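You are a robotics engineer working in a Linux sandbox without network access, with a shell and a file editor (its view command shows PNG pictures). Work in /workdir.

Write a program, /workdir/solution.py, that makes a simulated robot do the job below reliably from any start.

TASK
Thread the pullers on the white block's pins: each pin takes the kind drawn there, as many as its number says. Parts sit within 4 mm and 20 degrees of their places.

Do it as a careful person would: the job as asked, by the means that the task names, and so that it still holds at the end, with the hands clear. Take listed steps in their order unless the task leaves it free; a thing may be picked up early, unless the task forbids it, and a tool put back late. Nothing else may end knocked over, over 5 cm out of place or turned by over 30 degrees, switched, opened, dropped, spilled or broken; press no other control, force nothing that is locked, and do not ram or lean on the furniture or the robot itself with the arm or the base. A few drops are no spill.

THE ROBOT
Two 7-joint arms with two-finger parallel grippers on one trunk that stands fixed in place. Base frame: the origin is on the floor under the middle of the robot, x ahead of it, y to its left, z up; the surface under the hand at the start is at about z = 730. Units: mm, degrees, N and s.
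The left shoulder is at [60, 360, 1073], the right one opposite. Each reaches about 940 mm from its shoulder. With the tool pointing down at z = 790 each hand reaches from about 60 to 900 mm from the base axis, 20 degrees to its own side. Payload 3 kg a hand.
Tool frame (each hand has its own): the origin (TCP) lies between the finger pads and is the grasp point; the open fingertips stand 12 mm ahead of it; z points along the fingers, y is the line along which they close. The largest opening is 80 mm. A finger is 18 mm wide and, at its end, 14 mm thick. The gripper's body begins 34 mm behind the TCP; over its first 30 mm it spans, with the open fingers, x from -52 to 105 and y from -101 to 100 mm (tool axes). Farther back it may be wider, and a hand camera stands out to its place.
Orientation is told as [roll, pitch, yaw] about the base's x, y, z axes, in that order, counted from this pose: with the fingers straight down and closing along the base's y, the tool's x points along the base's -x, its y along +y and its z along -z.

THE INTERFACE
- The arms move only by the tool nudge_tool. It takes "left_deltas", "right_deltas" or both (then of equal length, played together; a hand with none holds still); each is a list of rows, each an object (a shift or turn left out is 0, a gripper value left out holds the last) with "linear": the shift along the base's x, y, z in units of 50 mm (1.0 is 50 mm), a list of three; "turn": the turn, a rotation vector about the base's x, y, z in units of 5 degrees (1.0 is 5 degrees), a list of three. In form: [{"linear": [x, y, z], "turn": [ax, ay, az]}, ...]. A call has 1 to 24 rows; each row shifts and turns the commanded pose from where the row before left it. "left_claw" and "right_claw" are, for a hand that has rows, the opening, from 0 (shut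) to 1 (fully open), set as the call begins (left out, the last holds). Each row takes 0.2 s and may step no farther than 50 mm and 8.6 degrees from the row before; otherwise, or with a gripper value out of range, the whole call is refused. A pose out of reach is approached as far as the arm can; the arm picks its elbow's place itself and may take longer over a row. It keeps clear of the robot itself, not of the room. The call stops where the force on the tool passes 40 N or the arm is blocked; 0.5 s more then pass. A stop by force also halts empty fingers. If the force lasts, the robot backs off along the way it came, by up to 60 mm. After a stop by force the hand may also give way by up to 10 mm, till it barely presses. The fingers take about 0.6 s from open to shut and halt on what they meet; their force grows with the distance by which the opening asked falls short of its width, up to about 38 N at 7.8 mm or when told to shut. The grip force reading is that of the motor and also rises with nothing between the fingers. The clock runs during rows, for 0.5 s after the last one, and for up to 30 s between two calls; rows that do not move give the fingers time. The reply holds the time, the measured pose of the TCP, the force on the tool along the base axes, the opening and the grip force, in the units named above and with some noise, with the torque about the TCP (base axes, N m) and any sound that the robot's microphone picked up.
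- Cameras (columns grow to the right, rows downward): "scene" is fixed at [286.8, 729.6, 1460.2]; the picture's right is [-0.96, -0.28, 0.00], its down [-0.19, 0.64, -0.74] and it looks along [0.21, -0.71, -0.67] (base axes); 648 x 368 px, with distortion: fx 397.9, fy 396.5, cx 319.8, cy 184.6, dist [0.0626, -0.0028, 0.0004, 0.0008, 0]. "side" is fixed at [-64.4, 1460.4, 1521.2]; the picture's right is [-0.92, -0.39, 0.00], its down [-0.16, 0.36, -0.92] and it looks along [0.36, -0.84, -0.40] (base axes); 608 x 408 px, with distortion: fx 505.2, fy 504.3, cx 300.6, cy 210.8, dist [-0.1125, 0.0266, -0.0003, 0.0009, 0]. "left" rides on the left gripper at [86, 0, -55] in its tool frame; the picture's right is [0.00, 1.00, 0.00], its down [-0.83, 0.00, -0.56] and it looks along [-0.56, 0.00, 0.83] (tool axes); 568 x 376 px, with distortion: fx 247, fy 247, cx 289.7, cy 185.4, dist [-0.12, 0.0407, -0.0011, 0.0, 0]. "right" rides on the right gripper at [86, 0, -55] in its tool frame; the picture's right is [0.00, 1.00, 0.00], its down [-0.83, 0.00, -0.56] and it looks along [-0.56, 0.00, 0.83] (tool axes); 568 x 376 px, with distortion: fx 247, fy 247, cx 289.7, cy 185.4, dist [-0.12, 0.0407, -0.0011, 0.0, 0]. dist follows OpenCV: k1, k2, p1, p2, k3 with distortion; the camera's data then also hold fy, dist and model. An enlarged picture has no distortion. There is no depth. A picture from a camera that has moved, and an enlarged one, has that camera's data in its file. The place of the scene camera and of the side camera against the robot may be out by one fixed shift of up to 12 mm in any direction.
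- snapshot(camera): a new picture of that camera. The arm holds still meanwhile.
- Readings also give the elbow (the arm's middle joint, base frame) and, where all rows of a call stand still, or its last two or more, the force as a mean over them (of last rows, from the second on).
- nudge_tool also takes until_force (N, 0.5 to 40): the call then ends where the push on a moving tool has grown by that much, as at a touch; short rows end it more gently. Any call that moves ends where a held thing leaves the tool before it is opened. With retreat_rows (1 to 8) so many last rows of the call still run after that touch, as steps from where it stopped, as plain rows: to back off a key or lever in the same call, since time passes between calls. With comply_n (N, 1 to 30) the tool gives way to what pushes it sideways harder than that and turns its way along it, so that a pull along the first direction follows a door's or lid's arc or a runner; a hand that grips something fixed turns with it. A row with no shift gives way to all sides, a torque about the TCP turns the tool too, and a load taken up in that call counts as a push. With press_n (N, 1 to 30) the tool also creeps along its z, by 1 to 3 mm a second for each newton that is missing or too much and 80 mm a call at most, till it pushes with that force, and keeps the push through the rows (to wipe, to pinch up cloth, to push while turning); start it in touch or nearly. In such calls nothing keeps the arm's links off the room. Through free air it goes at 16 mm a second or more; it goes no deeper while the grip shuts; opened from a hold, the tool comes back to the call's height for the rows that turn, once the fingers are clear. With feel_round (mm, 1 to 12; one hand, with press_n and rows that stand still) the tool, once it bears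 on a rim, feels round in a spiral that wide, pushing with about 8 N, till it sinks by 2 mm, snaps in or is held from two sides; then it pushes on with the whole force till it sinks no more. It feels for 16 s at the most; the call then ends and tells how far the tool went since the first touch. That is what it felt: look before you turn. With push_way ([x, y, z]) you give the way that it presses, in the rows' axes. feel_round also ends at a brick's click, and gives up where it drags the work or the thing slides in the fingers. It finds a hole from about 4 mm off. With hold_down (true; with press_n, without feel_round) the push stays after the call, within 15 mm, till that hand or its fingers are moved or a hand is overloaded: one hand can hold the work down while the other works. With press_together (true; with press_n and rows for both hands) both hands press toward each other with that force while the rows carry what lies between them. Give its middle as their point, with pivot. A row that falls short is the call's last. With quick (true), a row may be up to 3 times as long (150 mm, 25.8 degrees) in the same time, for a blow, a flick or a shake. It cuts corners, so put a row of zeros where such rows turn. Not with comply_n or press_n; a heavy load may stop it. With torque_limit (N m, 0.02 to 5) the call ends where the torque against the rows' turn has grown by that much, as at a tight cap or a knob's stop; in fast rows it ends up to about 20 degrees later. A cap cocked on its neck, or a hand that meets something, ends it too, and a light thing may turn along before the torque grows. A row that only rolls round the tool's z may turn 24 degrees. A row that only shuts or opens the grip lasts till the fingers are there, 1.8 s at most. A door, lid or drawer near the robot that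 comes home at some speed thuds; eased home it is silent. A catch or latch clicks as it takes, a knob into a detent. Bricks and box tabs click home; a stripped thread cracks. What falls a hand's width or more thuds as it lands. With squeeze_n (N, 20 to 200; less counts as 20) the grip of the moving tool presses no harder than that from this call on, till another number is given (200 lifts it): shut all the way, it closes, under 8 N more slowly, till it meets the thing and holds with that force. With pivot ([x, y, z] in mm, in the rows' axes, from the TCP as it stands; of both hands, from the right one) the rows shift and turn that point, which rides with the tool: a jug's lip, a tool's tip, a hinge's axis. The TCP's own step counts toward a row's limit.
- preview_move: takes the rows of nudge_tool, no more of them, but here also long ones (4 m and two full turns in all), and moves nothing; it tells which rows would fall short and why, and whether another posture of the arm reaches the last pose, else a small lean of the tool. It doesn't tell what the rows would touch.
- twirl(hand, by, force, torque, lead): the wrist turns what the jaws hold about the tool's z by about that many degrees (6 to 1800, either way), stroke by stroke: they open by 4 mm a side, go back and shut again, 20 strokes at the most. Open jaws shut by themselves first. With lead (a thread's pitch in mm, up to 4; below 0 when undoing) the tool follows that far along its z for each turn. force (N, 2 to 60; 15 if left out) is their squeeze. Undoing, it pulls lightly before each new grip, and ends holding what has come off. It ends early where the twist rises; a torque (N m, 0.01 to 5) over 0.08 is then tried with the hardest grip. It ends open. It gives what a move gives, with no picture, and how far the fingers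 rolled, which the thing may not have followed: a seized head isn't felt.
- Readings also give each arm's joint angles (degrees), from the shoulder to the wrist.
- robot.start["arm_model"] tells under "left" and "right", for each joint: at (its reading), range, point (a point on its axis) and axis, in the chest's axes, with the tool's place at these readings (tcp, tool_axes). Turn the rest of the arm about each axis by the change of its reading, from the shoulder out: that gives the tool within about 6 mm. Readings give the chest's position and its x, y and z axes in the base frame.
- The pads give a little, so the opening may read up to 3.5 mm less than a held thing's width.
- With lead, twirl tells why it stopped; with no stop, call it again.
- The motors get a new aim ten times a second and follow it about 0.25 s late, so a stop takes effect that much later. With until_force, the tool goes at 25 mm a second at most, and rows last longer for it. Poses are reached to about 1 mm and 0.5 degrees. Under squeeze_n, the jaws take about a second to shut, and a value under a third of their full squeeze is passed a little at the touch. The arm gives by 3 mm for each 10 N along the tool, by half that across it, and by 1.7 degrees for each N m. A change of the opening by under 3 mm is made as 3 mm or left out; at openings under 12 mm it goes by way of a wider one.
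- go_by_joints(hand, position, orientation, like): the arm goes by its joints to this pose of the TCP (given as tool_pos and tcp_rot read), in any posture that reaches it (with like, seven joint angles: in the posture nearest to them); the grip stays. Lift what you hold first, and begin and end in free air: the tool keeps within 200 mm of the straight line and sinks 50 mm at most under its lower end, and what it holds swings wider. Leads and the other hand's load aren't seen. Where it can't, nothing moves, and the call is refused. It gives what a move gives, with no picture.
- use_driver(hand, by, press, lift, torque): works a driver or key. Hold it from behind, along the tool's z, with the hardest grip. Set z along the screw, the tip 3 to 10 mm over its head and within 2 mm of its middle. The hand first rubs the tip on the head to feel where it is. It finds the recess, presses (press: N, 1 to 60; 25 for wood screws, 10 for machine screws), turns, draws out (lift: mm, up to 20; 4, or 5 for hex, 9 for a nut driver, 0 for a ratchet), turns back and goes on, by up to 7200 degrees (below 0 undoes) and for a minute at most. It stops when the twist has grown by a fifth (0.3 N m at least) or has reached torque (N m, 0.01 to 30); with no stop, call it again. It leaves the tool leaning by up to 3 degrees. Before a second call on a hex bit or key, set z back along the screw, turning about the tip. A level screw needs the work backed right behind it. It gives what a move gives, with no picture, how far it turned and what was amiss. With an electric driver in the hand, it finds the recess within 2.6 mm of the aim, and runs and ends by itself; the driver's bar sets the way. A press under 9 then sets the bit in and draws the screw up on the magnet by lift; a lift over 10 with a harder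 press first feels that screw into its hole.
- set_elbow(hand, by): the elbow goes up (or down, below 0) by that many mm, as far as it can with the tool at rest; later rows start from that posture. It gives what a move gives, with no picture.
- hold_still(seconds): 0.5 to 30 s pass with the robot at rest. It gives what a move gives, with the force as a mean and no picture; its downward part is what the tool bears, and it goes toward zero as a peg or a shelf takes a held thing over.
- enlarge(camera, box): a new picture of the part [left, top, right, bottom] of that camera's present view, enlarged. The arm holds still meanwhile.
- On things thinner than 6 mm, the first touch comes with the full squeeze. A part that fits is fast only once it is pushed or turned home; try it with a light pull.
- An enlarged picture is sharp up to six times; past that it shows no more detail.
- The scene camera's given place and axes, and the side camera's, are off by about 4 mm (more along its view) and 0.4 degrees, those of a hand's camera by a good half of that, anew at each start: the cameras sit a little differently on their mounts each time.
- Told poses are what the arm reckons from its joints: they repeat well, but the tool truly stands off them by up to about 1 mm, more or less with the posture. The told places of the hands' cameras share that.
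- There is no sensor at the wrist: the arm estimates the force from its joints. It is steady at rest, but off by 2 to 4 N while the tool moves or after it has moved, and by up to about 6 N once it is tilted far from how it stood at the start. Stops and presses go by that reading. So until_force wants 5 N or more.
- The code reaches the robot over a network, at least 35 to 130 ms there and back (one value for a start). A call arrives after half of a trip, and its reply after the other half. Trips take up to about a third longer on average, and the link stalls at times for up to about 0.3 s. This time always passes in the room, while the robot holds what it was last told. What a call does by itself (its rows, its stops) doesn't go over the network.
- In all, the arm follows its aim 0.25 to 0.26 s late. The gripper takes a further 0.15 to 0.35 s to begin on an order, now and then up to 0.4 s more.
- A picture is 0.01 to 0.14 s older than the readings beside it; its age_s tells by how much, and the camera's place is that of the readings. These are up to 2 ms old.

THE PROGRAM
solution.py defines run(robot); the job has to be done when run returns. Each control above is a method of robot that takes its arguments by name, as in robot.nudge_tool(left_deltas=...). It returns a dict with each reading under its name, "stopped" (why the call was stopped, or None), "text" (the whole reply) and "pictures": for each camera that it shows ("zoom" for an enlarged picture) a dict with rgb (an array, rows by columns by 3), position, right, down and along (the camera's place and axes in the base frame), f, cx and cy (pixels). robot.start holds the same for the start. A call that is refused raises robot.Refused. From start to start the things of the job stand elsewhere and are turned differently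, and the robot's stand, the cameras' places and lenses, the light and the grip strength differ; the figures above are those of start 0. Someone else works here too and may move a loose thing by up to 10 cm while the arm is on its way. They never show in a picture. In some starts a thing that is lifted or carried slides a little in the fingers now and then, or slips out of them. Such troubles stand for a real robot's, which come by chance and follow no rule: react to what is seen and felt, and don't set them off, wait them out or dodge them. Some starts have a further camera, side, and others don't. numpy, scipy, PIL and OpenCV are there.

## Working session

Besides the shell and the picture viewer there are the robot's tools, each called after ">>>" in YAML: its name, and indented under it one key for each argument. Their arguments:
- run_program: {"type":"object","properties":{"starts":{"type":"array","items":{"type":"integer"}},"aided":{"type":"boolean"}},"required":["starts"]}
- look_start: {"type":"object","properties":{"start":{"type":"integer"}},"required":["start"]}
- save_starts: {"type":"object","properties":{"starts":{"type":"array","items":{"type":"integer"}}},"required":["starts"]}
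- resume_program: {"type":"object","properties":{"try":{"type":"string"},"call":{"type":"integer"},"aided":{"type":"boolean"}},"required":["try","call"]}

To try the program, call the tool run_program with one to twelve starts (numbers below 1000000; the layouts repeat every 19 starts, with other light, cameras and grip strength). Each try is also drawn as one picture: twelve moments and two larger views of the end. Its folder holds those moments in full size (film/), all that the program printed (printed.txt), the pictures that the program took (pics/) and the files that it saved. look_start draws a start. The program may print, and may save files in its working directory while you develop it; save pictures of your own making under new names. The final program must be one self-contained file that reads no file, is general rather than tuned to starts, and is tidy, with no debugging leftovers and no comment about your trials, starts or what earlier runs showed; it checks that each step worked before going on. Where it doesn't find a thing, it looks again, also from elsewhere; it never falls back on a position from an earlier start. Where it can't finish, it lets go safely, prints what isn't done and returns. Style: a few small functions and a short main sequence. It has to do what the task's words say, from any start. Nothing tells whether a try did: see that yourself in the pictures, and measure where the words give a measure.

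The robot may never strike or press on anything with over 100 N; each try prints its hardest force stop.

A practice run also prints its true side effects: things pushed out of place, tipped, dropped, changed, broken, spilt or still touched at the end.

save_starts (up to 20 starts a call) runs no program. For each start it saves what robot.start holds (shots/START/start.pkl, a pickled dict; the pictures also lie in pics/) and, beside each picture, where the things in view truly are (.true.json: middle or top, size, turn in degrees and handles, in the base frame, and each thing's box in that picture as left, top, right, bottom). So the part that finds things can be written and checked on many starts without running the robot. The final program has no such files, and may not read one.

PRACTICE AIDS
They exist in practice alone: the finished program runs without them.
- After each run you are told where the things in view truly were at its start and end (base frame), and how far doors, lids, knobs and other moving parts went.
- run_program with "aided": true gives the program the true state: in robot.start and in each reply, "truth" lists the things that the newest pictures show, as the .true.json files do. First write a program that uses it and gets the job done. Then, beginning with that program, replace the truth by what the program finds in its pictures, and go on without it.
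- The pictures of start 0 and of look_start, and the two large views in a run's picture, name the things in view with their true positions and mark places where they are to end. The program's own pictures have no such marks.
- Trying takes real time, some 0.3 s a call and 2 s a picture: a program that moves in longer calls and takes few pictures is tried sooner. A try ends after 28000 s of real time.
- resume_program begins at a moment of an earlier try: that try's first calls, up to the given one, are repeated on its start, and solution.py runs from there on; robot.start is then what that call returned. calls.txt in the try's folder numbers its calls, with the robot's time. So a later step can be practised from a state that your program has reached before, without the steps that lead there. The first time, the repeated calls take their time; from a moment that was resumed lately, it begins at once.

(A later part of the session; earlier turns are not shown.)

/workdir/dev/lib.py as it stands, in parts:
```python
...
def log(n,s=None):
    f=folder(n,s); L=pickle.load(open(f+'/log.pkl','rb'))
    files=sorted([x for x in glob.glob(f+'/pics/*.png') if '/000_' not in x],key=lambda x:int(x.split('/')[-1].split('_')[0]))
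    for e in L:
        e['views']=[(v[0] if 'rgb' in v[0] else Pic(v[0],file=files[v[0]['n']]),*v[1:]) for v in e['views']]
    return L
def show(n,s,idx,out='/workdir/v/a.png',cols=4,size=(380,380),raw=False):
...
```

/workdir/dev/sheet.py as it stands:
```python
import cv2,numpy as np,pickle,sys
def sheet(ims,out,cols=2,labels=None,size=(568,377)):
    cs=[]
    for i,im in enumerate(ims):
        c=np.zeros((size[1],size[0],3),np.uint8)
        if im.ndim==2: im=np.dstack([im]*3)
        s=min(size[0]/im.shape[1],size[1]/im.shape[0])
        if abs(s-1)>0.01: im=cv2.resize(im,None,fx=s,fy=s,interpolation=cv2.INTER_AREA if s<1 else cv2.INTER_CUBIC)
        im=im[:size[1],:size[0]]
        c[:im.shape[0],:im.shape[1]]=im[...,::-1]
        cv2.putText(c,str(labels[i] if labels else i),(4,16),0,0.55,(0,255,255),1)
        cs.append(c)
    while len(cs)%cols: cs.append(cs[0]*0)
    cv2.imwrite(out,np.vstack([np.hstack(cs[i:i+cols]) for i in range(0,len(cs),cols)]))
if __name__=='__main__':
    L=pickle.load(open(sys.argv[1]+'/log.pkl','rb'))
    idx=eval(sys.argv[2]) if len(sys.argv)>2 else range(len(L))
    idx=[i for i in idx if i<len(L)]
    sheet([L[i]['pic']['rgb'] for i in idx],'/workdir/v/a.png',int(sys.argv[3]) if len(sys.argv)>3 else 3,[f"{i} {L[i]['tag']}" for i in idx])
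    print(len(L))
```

View /workdir/runs/011_start4/film.png

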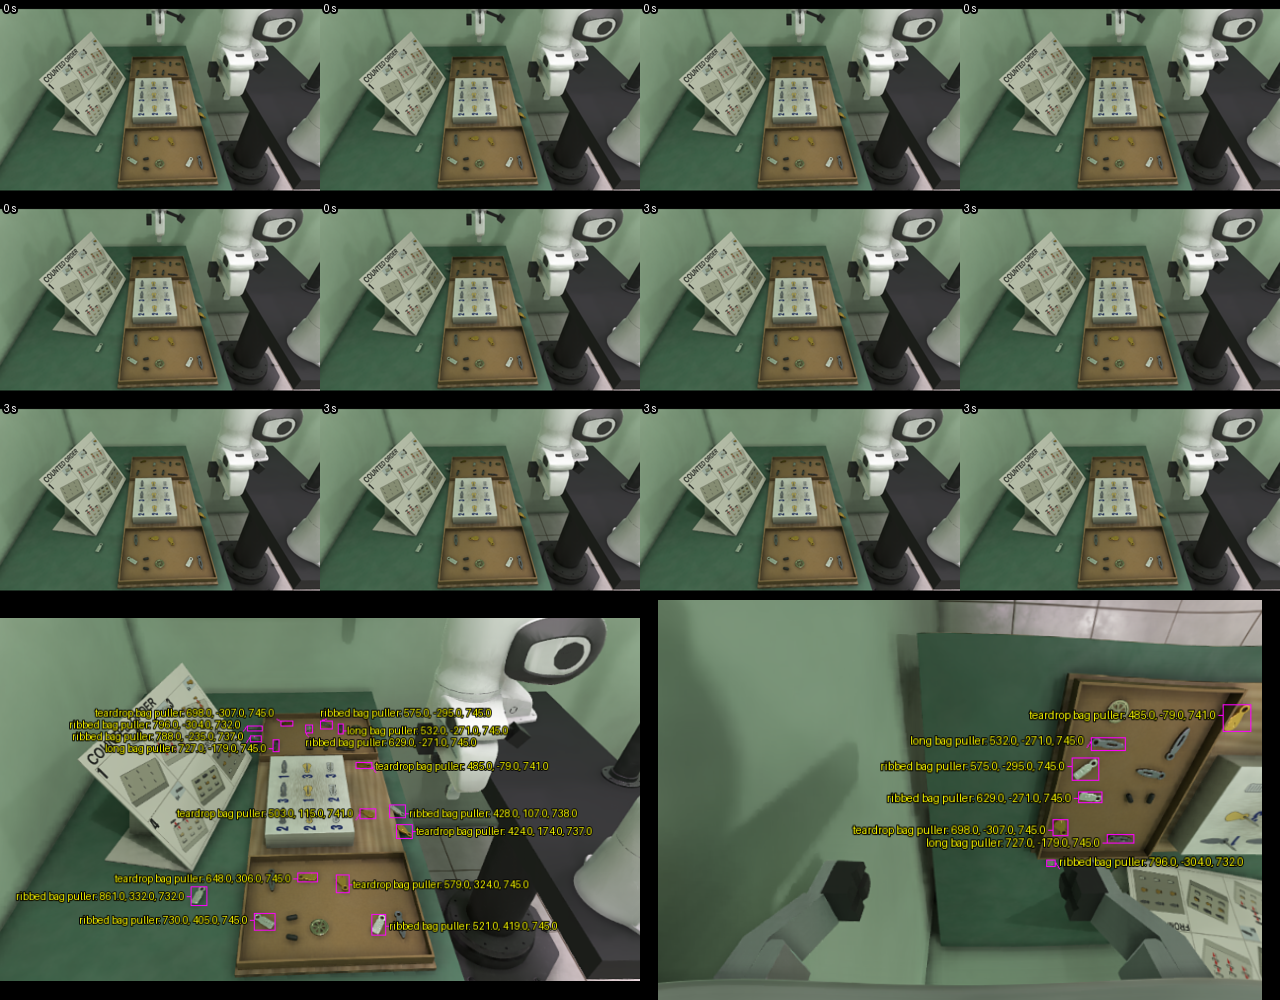

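```bash
cd /workdir && grep -v found runs/011_start9/out.txt | sed -n 16,52p | cut -c1-230; python3 - <<'E'
import sys; sys.path.insert(0,'/workdir/dev')
from lib import *
sheet([cv2.imread(f'shots/{s}/pics/000_scene.png')[...,::-1] for s in range(19)],'v/b.png',5,size=(320,190))
L=log(11,9)
idx=[i for i,e in enumerate(L) if e['tag'] in('held','digit')][:16]
show(11,9,idx,size=(300,300),cols=6)
E
```

```text
  68  122.6   #3 above ribbed [721.1 -450.6 743.0 306.8 0.0 0.0] score 0.66 ground 0.00
  68  122.6    grasp right [730.6 -463.4 755.0 -53.2 0.0 0.0] 15.00 23.00 1.39 direct
  70  126.0   #4 hover ribbed [723.3 -452.2 743.0 307.8 0.0 0.0] score 0.64 by [2.2 -1.6 1.0]
  74  134.1    shut 13.60 15.00 45.20 [-0.4 0.1 1.2 0.2 0.1 0.0]
  78  138.2   #5 digit None [632.3 -201.1 784.0 -90.0 0.0 0.0] marks [([1.4, -0.9], 1.13)]
  79  138.2   #6 held ribbed [-15.4 2.4 -13.2 -0.4 -0.1 -0.0] score 0.56 prior [-15.7 0.3 -13.2 0.8 -0.1 -0.0] name right free [-0.5 0.6 1.2 1.0 -2.7 -1.8] free_score 0.71 gap 13.60
  79  138.2    SLID
  79  138.2    set down [720.4 -449.2 756.2 -90.8 0.1 -0.0] [720.9 -433.4 743.0 -90.0 0.0 0.0]
  84  148.2 FETCH ribbed [720.9 -447.4 745.5] try 2 right
  87  150.7   #7 above ribbed [722.3 -430.4 743.0 269.1 0.0 0.0] score 0.70 ground 0.00
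  87  150.7    grasp right [722.0 -446.4 755.0 -90.9 0.0 0.0] 15.00 23.00 0.53 direct
  89  152.3   #8 hover ribbed [723.0 -431.3 743.0 269.1 0.0 0.0] score 0.67 by [0.7 -0.9 0.0]
  94  160.1    shut 13.60 15.00 44.60 [0.8 0.4 0.4 0.1 -0.1 -0.2]
  98  164.4   #9 digit None [632.3 -201.1 784.0 -90.0 0.0 0.0] marks [([1.6, -1.6], 1.14)]
  99  164.4   #10 held ribbed [-12.5 2.3 -12.4 0.7 0.1 0.2] score 0.60 prior [-15.6 -0.7 -12.4 -0.1 0.1 0.2] name right free [0.0 -1.2 -0.9 -0.2 -2.2 -0.4] free_score 0.69 gap 13.60
 103  170.6    threading [0.3 -1.2 0.1 -0.1 -0.2 0.0] [1.2, -5.0, 6.8] 13.60 
 106  174.5   #11 seated ribbed [634.2 -202.3 784.0 -89.4 0.0 0.0] score 0.48 off [0.2 0.4 0.6]
 106  174.5 FETCH ribbed [524.7 -441.8 744.4] try 1 right
 109  177.9   #12 above ribbed [534.8 -434.5 743.0 228.3 0.0 0.0] score 0.81 ground 10.00
 111  179.8   #13 inspect ribbed [535.1 -434.6 743.2 228.5 -0.2 2.5] score 0.75 floor 743.00 flat 0.80 off 0.92 chose flat
 111  179.8    grasp right [536.1 -433.0 755.0 48.3 0.0 0.0] 13.96 18.96 42.67 indirect
 113  184.7   #14 hover ribbed [535.2 -431.2 743.0 228.4 0.0 0.0] score 0.73 by [0.4 3.3 0.1]
 117  191.9    shut 12.80 13.96 44.50 [0.5 -0.3 0.3 -0.2 0.0 0.0]
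 118  193.3    set down [666.0 -460.2 755.3 59.7 0.0 0.0] [664.4 -461.8 743.0 -120.0 0.0 0.0]
 124  202.8 FETCH ribbed [657.4 -473.9 745.5] try 2 right
 126  204.6   #15 above ribbed [665.1 -462.9 743.0 238.0 0.0 0.0] score 0.60 ground 0.00
 126  204.6    grasp right [656.7 -476.5 755.0 58.0 0.0 0.0] 15.00 23.00 2.52 direct
 128  206.6   #16 hover ribbed [665.2 -462.0 743.0 238.0 0.0 0.0] score 0.77 by [0.1 0.9 -0.0]
 133  214.6    shut 13.60 15.00 45.30 [0.2 0.1 1.1 0.1 0.2 -0.2]
 137  219.1   #17 digit None [632.3 -201.1 784.0 -90.0 0.0 0.0] marks [([0.2, 0.7], 1.14)]
 138  219.1   #18 held ribbed [19.7 0.3 -13.1 -179.8 0.2 -0.2] score 0.54 prior [15.9 0.2 -13.0 179.9 0.2 -0.2] name right free [0.0 -0.4 0.4 -0.0 1.8 0.5] free_score 0.62 gap 13.60
 141  222.5    threading [-0.2 -0.1 19.5 -0.1 0.2 0.1] [0.5, -1.4, 0.2] 13.60 ): the force on the tool changed by as muc
 142  223.2    set down [734.7 -449.5 756.1 60.1 0.2 -0.2] [742.4 -435.7 743.0 -120.0 0.0 0.0]
 148  234.9 FETCH ribbed [735.4 -447.8 745.5] try 3 right
 151  237.1   #19 above ribbed [741.6 -436.3 743.0 241.8 0.0 0.0] score 0.59 ground 0.00
 151  237.1    grasp right [734.0 -450.4 755.0 61.8 0.0 0.0] 15.00 23.00 2.56 direct
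 153  239.0   #20 hover ribbed [741.8 -435.7 743.0 240.4 0.0 0.0] score 0.78 by [0.3 0.6 -1.4]
```

View /workdir/v/b.png

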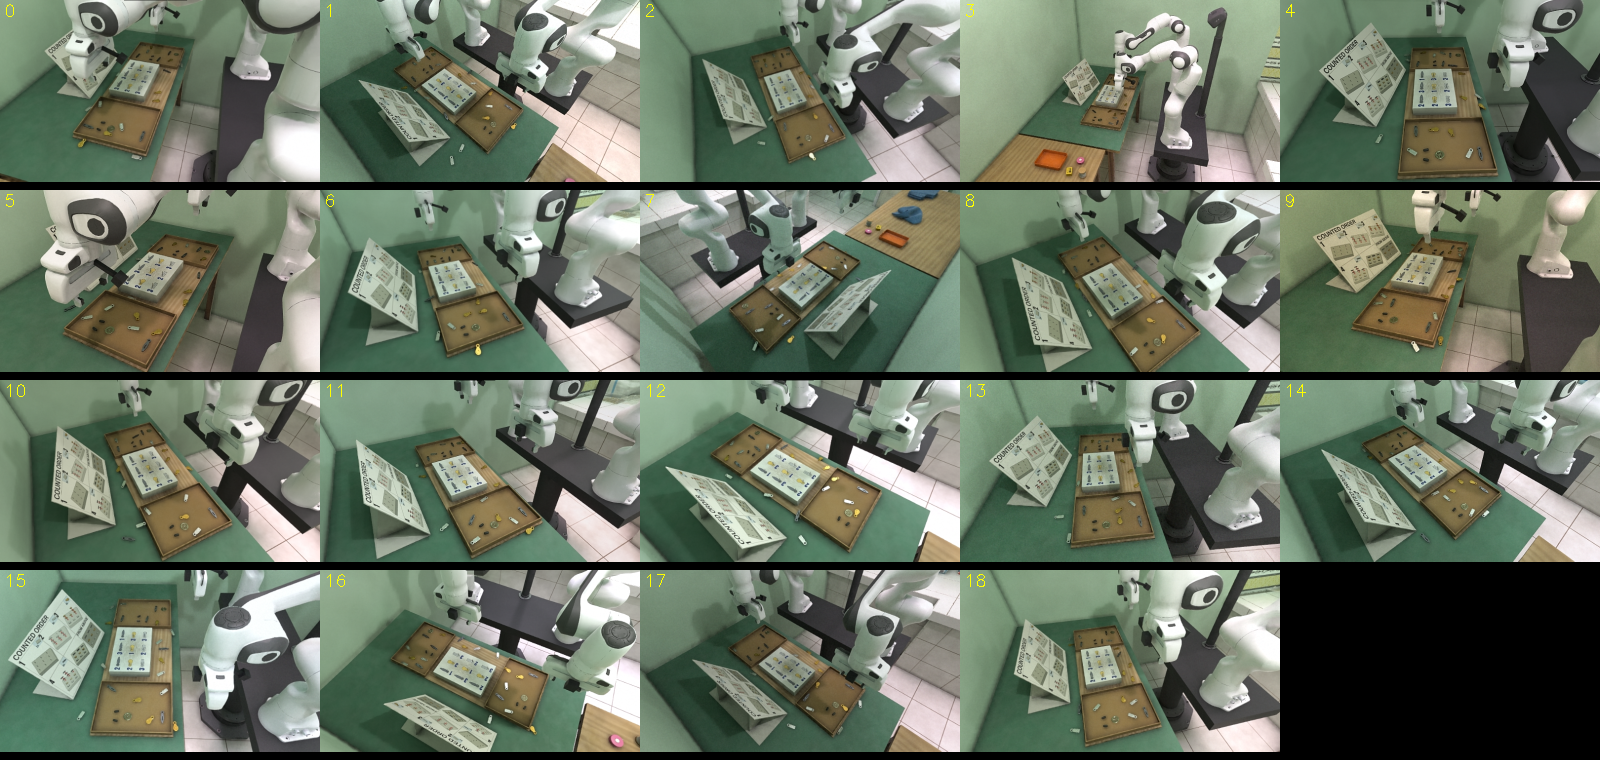

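View /workdir/v/a.png

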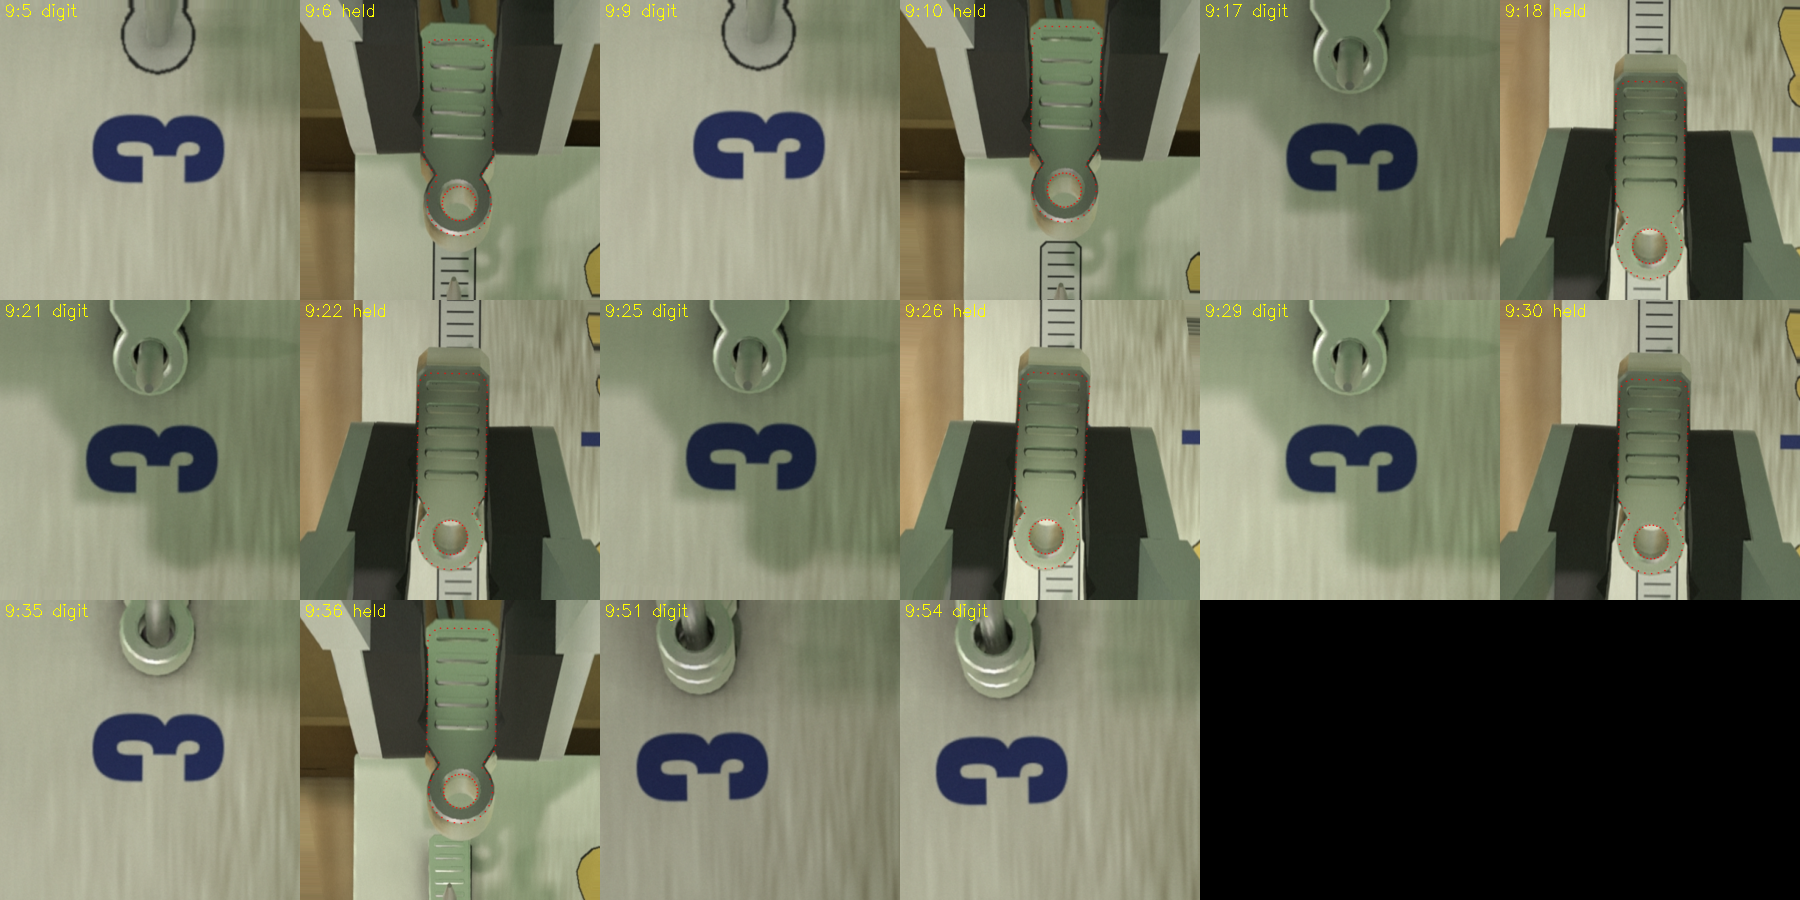

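```bash
cd /workdir && wc -l src/main.py && sed -n 1,420p src/main.py
```

```text
1146 src/main.py
"""Thread the bag pullers on the pins of the white block.

Things are found by matching their known edges to the hand cameras' pictures. A height map
of the table tells how the hand can take each puller. Poses are (x, y, z, yaw, pitch, roll)
in mm and degrees. A puller's origin is under its eye, with x toward its tail; a hand's is
its TCP, with z up the fingers and x away from its camera.
"""
from dataclasses import dataclass

import cv2
import numpy as np
from scipy import ndimage
from scipy.optimize import least_squares
from scipy.spatial.transform import Rotation

TABLE_TOP, BOARD_TOP, TRAY_FLOOR, TRAY_RIM, BLOCK_TOP, PIN_TOP = 730.0, 739.0, 743.0, 761.0, 784.0, 810.0
BLOCK_HALF, BOARD_HALF, TRAY_HALF = (94, 144.5), (167.2, 424.5), (162.5, 117.5)
TRAY_WALL, TRAY_PLACES = 4, (-300, 300)
CARD_HALF, CARD_HEIGHT, CARD_SLOPE = 215, 270, 1.73
THICKNESS, FINGERTIP, EYE_TO_GRIP = 5.0, 12.0, 22.0
FLANKS = {
    "ribbed": [(5.4, 4.4), (9, 7.5), (33, 7.5), (35, 5.5)],
    "teardrop": [(5.3, 4.5), (18, 10), (24, 11), (28.8, 9), (32, 5), (33, 0)],
    "long": [(5.4, 4.4), (16, 6.7), (27, 6.8), (38, 4.9), (46, 2.4), (48, 1)],
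}
SLOT = [(19, -1.8), (35, -1.8), (36.3, 0), (35, 1.8), (19, 1.8), (17.7, 0), (19, -1.8)]
GLYPHS = {
    1: "02880 07980 00880 00880 00880 00880 00880",
    2: "28982 79397 66197 00683 05930 49622 79997",
    3: "38983 79397 00496 00794 55098 78397 38982",
    4: "00792 04992 18692 58092 99999 22393 00192",
    5: "79996 79220 79882 56398 33098 79397 38982",
}
RNG = np.random.default_rng(0)


class Blocked(Exception):
    """A move that should have been free was stopped."""


# Geometry

def grid(*axes):
    return np.stack(np.meshgrid(*axes, indexing="ij"), -1).reshape(-1, len(axes)).astype(float)


def span(half, step):
    return np.arange(-(half // step), half // step + 1) * step


def wrapped(angle):
    return (angle + 180) % 360 - 180


def turns(poses):
    return Rotation.from_euler("ZYX", np.asarray(poses)[..., 3:], degrees=True).as_matrix()


def placed(points, pose):
    return np.asarray(points) @ turns(pose).T + pose[:3]


def compose(first, second):
    turn = Rotation.from_matrix(turns(first) @ turns(second))
    return np.r_[placed(second[:3], first), turn.as_euler("ZYX", degrees=True)]


def inverse(pose):
    turn = turns(pose).T
    return np.r_[-turn @ pose[:3], Rotation.from_matrix(turn).as_euler("ZYX", degrees=True)]


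def shifted(pose, x=0, y=0, z=0):
    return pose + [x, y, z, 0, 0, 0]


def at_height(pose, z):
    return shifted(pose, z=z - pose[2])


def lean(poses):
    return np.hypot(poses[..., 4], poses[..., 5])


def arc(radius, start=0, end=360):
    angles = np.radians(np.linspace(start, end, 25))
    return radius * np.c_[np.cos(angles), np.sin(angles)]


def rectangle(half, y=0, inset=0):
    return np.array([(1, 1), (1, -1), (-1, -1), (-1, 1), (1, 1)]) * (np.array(half) - inset) + (0, y)


def level(line, z):
    return np.c_[line, np.full(len(line), z)]


def wire(line, step, foot=False):
    """Rows of point, tangent and a flag for foot edges, which show only on the camera's side."""
    line = np.asarray(line, float)
    run_length = np.r_[0, np.cumsum(np.linalg.norm(np.diff(line, axis=0), axis=1))]
    count = round(run_length[-1] / step)
    marks = (np.arange(count) + 0.5) * run_length[-1] / count
    behind, points, ahead = (np.transpose([np.interp(marks + d, run_length, c) for c in line.T]) for d in (-.1, 0, .1))
    tangents = (ahead - behind) / np.linalg.norm(ahead - behind, axis=1, keepdims=True)
    return np.c_[points, tangents, np.full(count, foot)].astype(np.float32)


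def widened(edges, by):
    moved = edges.copy()
    moved[:, :2] += by * np.c_[-edges[:, 4], edges[:, 3]]
    return moved


def puller_wire(kind):
    outline, top = OUTLINES[kind], THICKNESS - 0.45
    parts = [widened(wire(level(outline, top), 1.5), -0.15), wire(level(arc(3.65), top), 0.8),
             wire(level(outline, 0.6), 3, True), wire(level(arc(3.5), 0.6), 2, True)]
    return np.concatenate(parts + [wire(level(SLOT, top), 2.5)] * (kind == "long"))


def pinches(kind):
    """Ways to pinch a puller: the pads' middle (x, y), their heading, the width, the contact's offset."""
    points, rows = wire(level(OUTLINES[kind], 0), 0.5)[:, :3], []
    for heading in range(0, 180, 6):
        frame = turns([0, 0, 0, heading, 0, 0])
        along, across, _ = (points @ frame).T
        for middle in np.arange(np.ceil(along.min()), along.max(), 2):
            pad, beyond = abs(along - middle) < 7, abs(along - middle) < 10
            high, low = across[pad].max(), across[pad].min()
            one, other = along[pad & (across > high - 0.15)], along[pad & (across < low + 0.15)]
            skew = max(one.min() - other.max(), other.min() - one.max()) / (high - low)
            if np.ptp(across[beyond]) < high - low + 0.3 and skew < 0.15:
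                place = frame @ (middle, (high + low) / 2, 0)
                rows.append((*place[:2], heading, high - low, (one.mean() + other.mean()) / 2 - middle))
    return np.array(rows)


def hand_underside():
    """Points under the shut hand, and for each the way it moves along y as the fingers open."""
    fingers = [(-9, 9, -3, 14.5, -FINGERTIP)] + [(-12, 12, 12, 13 + h * 2 / 3, h) for h in (5, 10, 15, 20)]
    body = [(-32, 32, 0, 102, 32), (32, 52, 0, 17, 39), (-110, -32, 0, 17, 44), (-60, 60, 55, 60, 105),
            (-60, -55, 0, 60, 105), (55, 60, 0, 60, 105)]
    rows = []
    for patches, opens in ((fingers, 1), (body, 0)):
        for x0, x1, y0, y1, z in patches:
            rows.append(grid(*(np.linspace(a, b, int((b - a) / 6) + 2) for a, b in ((x0, x1), (y0, y1))), [z], [opens]))
    return np.concatenate(rows + [row * (1, -1, 1, -1) for row in rows])


OUTLINES = {kind: np.r_[arc(7, -40, -320), flank, np.multiply(flank[::-1], (1, -1))] for kind, flank in FLANKS.items()}
PULLERS = {kind: puller_wire(kind) for kind in FLANKS}
DRAWINGS = {kind: np.concatenate([widened(wire(level(line, 0), 1.5), by) for by in (-0.45, 0.45)])
            for kind, line in OUTLINES.items()}
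PINCHES = {kind: pinches(kind) for kind in FLANKS}
UNDERSIDE = hand_underside()
BLOCK = wire(level(rectangle(BLOCK_HALF), BLOCK_TOP), 8)
BOARD = np.concatenate(
    [wire(level(rectangle(BOARD_HALF), BOARD_TOP), 20)]
    + [wire(level(rectangle(TRAY_HALF, y, inset), TRAY_RIM), 25) for y in TRAY_PLACES for inset in (0, TRAY_WALL)])
CARD = wire([(150 / CARD_SLOPE, CARD_HALF, TABLE_TOP + 150), (0, CARD_HALF, TABLE_TOP),
             (0, -CARD_HALF, TABLE_TOP), (150 / CARD_SLOPE, -CARD_HALF, TABLE_TOP + 150)], 8)


# Vision

def camera_frame(picture, error):
    axes = np.array([picture["right"], picture["down"], picture["along"]])
    return picture["position"] + error[:3] @ axes, Rotation.from_rotvec(error[3:], degrees=True).as_matrix() @ axes


def pixels(picture, error, points):
    place, axes = camera_frame(picture, error)
    seen = (points - place) @ axes.T
    x, y = np.clip(seen[..., :2] / np.maximum(seen[..., 2:], 1), -3, 3).T
    k1, k2, p1, p2, k3 = picture.get("dist", np.zeros(5))
    r = x * x + y * y
    bend = 1 + r * (k1 + r * (k2 + r * k3)) + 2 * p1 * y + 2 * p2 * x
    return np.stack([picture["f"] * (x * bend + p2 * r) + picture["cx"],
                     picture.get("fy", picture["f"]) * (y * bend + p1 * r) + picture["cy"]]).T


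def disc(radius):
    return cv2.getStructuringElement(cv2.MORPH_ELLIPSE, (int(2 * radius) | 1,) * 2)


def depth_in(mask):
    return cv2.distanceTransform(np.uint8(mask), cv2.DIST_L2, 5)


class View:
    """A picture redrawn on the level plane through `centre`, with the direction of its edges."""

    def __init__(self, picture, error, centre, half, scale=None):
        self.args = (picture, np.array(error), np.array(centre), half, scale)  #D
        half = np.broadcast_to(half, 2)
        self.picture, self.place = picture, camera_frame(picture, error)[0]
        self.scale = float(scale or 1.1 * picture["f"] / np.linalg.norm(centre - self.place))
        self.corner = centre - np.r_[half, 0]
        cells = np.dstack(np.meshgrid(*(np.arange(int(2 * h * self.scale)) for h in half)))
        source = pixels(picture, error, self.world(cells)).astype(np.float32)
        self.rgb = cv2.remap(picture["rgb"], source, None, cv2.INTER_CUBIC, borderMode=cv2.BORDER_REPLICATE)
        self.valid = ((source > 1) & (source < np.array(picture["rgb"].shape[1::-1]) - 2)).all(2)
        smooth = cv2.GaussianBlur(np.log(self.rgb.astype(np.float32) + 20), (0, 0), 0.7)
        gx, gy = (cv2.Scharr(smooth, -1, *way) / 32 * self.valid[..., None] for way in ((1, 0), (0, 1)))
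        xx, yy, xy = (gx * gx).mean(2), (gy * gy).mean(2), (gx * gy).mean(2)
        self.strength = np.sqrt(xx + yy)
        self.grain = float(np.median(self.strength[self.valid])) if self.valid.any() else 0.0
        norm = cv2.dilate(xx + yy, np.ones((3, 3))) + (3 * self.grain) ** 2 + 0.012 ** 2
        self.fields = {0: np.dstack([xx - yy, 2 * xy]) / norm[..., None]}

    def world(self, cells, z=None):
        """Where cells of the view lie, on its own plane or at height z."""
        points = self.corner + np.insert(np.asarray(cells) / self.scale, 2, 0, axis=-1)
        if z is None:
            return points
        return self.place + (points - self.place) * (z - self.place[2]) / (self.corner[2] - self.place[2])

    def cells(self, points):
        ray = points - self.place
        on_plane = self.place[:2] + ray[..., :2] * (self.corner[2] - self.place[2]) / ray[..., 2:]
        return (on_plane - self.corner[:2]) * self.scale

    def field(self, blur):
        if blur not in self.fields:
            field = cv2.GaussianBlur(self.fields[0], (0, 0), blur) * float(np.hypot(1, blur))
            self.fields[blur] = field / np.maximum(1, np.linalg.norm(field, axis=2, keepdims=True))
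        return self.fields[blur]

    def match(self, edges, poses, slack):
        """How well (up to 1) the edges lie on the picture's at each pose, give or take `slack` mm."""
        poses = np.reshape(poses, (-1, 6))
        turn = turns(poses).astype(np.float32)
        rays = turn @ edges[:, :3].T + (poses[:, :3] - self.place).astype(np.float32)[..., None]
        tangents = turn @ edges[:, 3:6].T
        x, y = rays[:, 0] / rays[:, 2], rays[:, 1] / rays[:, 2]
        dx, dy = tangents[:, 0] - x * tangents[:, 2], tangents[:, 1] - y * tangents[:, 2]
        x0, y0, depth = ((self.place - self.corner) * self.scale).tolist()
        blur = 0 if slack * self.scale < 0.7 else 2 ** round(np.log2(slack * self.scale))
        field = cv2.remap(self.field(blur), x0 - depth * x, y0 - depth * y, cv2.INTER_LINEAR)
        agree = (field[..., 0] * (dy * dy - dx * dx) - field[..., 1] * 2 * dx * dy) / (dx * dx + dy * dy + 1e-9)
        outward = turn[..., :2] @ np.c_[-edges[:, 4], edges[:, 3]].T
        shown = (edges[:, 6] == 0) | ((outward * rays).sum(1) < 0)
        return (agree * shown).sum(1) / shown.sum(1)


def match(views, edges, poses, slack=0.3):
    return np.mean([view.match(edges, poses, slack) for view in views], 0)


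def refine(views, edges, pose, spread, rounds=14, count=160):
    """The best pose near `pose`, and its score, by a random search that narrows from `spread`."""
    pose, free = np.array(pose, float), np.array(spread) > 0
    covariance = np.diag(np.square(spread, dtype=float)[free])
    size = abs(edges[:, :2]).max() / 100
    levers = np.array([1, 1, 0.3, size, size / 4, size / 10])[free]
    weights = np.log((count // 6 + 0.5) / np.arange(1, count // 6 + 1))
    weights /= weights.sum()
    for _ in range(rounds):
        steps = RNG.standard_normal((count, free.sum())) @ np.linalg.cholesky(covariance).T
        poses = np.tile(pose, (count, 1))
        poses[:, free] += steps
        slack = 0.3 * np.sqrt(np.diag(covariance) @ levers ** 2)
        best = steps[np.argsort(np.maximum(0, lean(poses) - 50) - match(views, edges, poses, slack))[:len(weights)]]
        pose[free] += weights @ best
        covariance = 0.25 * covariance + 0.75 * (best.T * weights) @ best
    return pose, match(views, edges, pose)[0]


def search(views, edges, about, reach, step):
    """The best level pose within `reach` (x, y, yaw) of `about`, and its score."""
    offsets = grid(*map(span, reach, step))
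    poses = np.tile(np.array(about, float), (len(offsets), 1))
    poses[:, [0, 1, 3]] += offsets
    scores = np.concatenate([match(views, edges, part, step[0] / 2) for part in np.array_split(poses, len(poses) // 4000 + 1)])
    fits = []
    for _ in range(6):
        best = scores.argmax()
        fits.append(refine(views, edges, poses[best], np.array([*step[:2], 0, step[2], 0, 0]) / 2, 9, 90))
        scores[(abs(offsets - offsets[best]) <= 1.5 * np.array(step)).all(1)] = -1
    return max(fits, key=lambda fit: fit[1])


def blue_marks(view):
    """The digits printed in blue on a lighter ground, each as the points of its ink."""
    image = cv2.GaussianBlur(view.rgb, (0, 0), 0.5).astype(np.float32) + 5
    ink = image / cv2.morphologyEx(image, cv2.MORPH_CLOSE, np.ones((int(16 * view.scale) | 1,) * 2))
    blueness = np.log(ink[..., 2] / ink[..., :2].mean(2))
    labels, _ = ndimage.label((ink[..., 0] < 0.6) & (blueness > 0.05))
    inside, marks = ndimage.binary_erosion(view.valid, iterations=2), []
    for label, box in enumerate(ndimage.find_objects(labels), 1):
        mask = labels[box] == label
        if (60 < mask.sum() / view.scale ** 2 < 400 and 18 < max(mask.shape) / view.scale < 33
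                and blueness[box][mask].mean() > 0.16 and inside[box].all()):
            marks.append(view.world(np.argwhere(mask)[:, ::-1] + (box[1].start, box[0].start)))
    return marks


def read_digit(ink, pose):
    along, up, _ = (ink @ turns(pose)).T
    along, up = (values - (values.min() + values.max()) / 2 for values in (along, up))
    cells = np.histogram2d(-up, along, (7, 5), [(-12.6, 12.6), (-7, 7)])[0].ravel()
    return max(GLYPHS, key=lambda digit: np.corrcoef(cells, [int(c) for c in GLYPHS[digit] if c != " "])[0, 1])


def eye_cells(view):
    """Cells of the view where a puller's eye may be."""
    offsets = grid(*[span(int(9 * view.scale), 1)] * 2) / view.scale
    radii, side = np.hypot(*offsets.T) + 1e-6, round(np.sqrt(len(offsets)))
    rings = [np.exp(-2 * (radii - radius) ** 2) for radius in (3.6, 6.9)]
    ring = sum(r / r.sum() for r in rings) / 2 / radii ** 2
    y, x = offsets.T
    field = view.field(2 ** round(np.log2(max(1, view.scale / 2))))
    score = sum(cv2.filter2D(field[..., i], -1, (ring * k).reshape(side, side)) for i, k in enumerate((x * x - y * y, 2 * x * y)))
    return np.argwhere((score == ndimage.maximum_filter(score, int(6 * view.scale))) & (score > 0.22))[:, ::-1]


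def quality(view, kind, pose):
    """The poorest match among a puller's eye and its two flanks."""
    top = PULLERS[kind][PULLERS[kind][:, 6] == 0]
    eye = np.hypot(top[:, 0], top[:, 1]) < 7.2
    return min(view.match(top[part], pose, 0.4)[0] for part in (eye, ~eye & (top[:, 1] > 0), ~eye & (top[:, 1] < 0)))


def identify(view, eye):
    """The puller that fits best round an eye."""
    poses = np.array([(*eye, yaw, *tilt) for yaw in range(0, 360, 6) for tilt in grid((0, -20, 20), (0, -33, 33))])
    fits = []
    for kind, edges in PULLERS.items():
        pose, score = refine([view], edges, poses[view.match(edges, poses, 0.8).argmax()], (0.7, 0.7, 0, 3, 8, 12), 9, 90)
        fits.append((score, Puller(kind, pose, quality(view, kind, pose))))
    return max(fits, key=lambda fit: fit[0])[1]


# The table and what is on it

@dataclass(eq=False)
class Puller:
    kind: str
    pose: np.ndarray
    quality: float = 0.0
    tries: int = 0
    misses: int = 0

    def outline(self, z=THICKNESS):
        return placed(level(OUTLINES[self.kind], z), self.pose)

    def middle(self):
        return placed(((FLANKS[self.kind][-1][0] - 7) / 2, 0, THICKNESS / 2), self.pose)


@dataclass(eq=False)
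class Pin:
    kind: str
    wanted: int
    pose: np.ndarray
    digit: np.ndarray
    digit_area: float
    count: int = 0
    in_doubt: bool = False

    def seat(self, below):
        return shifted(self.pose, z=below * THICKNESS)


class Table:
    """What has been found so far, and maps of it with one cell to the mm."""
    CORNER, SHAPE = np.array([100, -900]), (1800, 1200)

    def __init__(self):
        self.block = self.board = self.card = None
        self.pins, self.pullers = [], []
        self.clutter = np.zeros(self.SHAPE, np.uint8)
        self.heights = np.full(self.SHAPE, TABLE_TOP, np.float32)

    def lookup(self, chart, points):
        x, y = np.moveaxis(np.rint(points[..., :2] - self.CORNER).astype(int), -1, 0)
        return chart[y.clip(0, self.SHAPE[0] - 1), x.clip(0, self.SHAPE[1] - 1)]

    def paint(self, chart, points, value):
        corners = np.rint((points[:, :2] - self.CORNER) * 16).astype(np.int32)
        cv2.fillPoly(chart, [corners], float(value), shift=4)

    def redraw(self):
        """Draw the heights of all that stays in its place."""
        slabs = []
        if self.board is not None:
            slabs.append((self.board, rectangle(BOARD_HALF), BOARD_TOP))
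            for y in TRAY_PLACES:
                slabs += [(self.board, rectangle(TRAY_HALF, y, 0.5), TRAY_RIM),
                          (self.board, rectangle(TRAY_HALF, y, TRAY_WALL + 0.5), TRAY_FLOOR)]
        slabs.append((self.block, rectangle(BLOCK_HALF), BLOCK_TOP))
        for pin in self.pins:
            slabs += [(pin.pose, OUTLINES[pin.kind], pin.seat(pin.count)[2]), (pin.pose, arc(3), PIN_TOP)]
        for depth in range(0, 200, 2):
            slabs.append((self.card, rectangle((150 - depth / 2, CARD_HALF + 8)) + (144 + depth / 2, 0),
                          TABLE_TOP + min(CARD_HEIGHT, 4 + depth * CARD_SLOPE)))
        self.heights[:] = TABLE_TOP
        for pose, line, z in slabs:
            self.paint(self.heights, placed(level(line, 0), pose), z)

    def obstacles(self, but=None):
        """The heights with the loose things on top."""
        chart = self.heights + np.float32(10) * self.clutter
        for puller in self.pullers:
            if puller is not but:
                layer = np.zeros_like(chart)
                self.paint(layer, puller.outline(), puller.outline()[:, 2].max())
                np.maximum(chart, layer, out=chart)
        return chart

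    def lowest(self, chart, poses, openings):
        """The TCP's height at which the hand comes down on the chart, for each pose."""
        points = np.tile(UNDERSIDE[:, :3], (len(poses), 1, 1))
        points[..., 1] += np.multiply.outer(openings, UNDERSIDE[:, 3]) / 2
        points = points @ turns(poses).transpose(0, 2, 1)
        return (self.lookup(chart, points + poses[:, None, :3]) - points[..., 2]).max(1)

    def in_sight(self, cameras, target):
        line = target + np.linspace(0.03, 1, 100)[:, None] * (cameras[..., None, :] - target)
```

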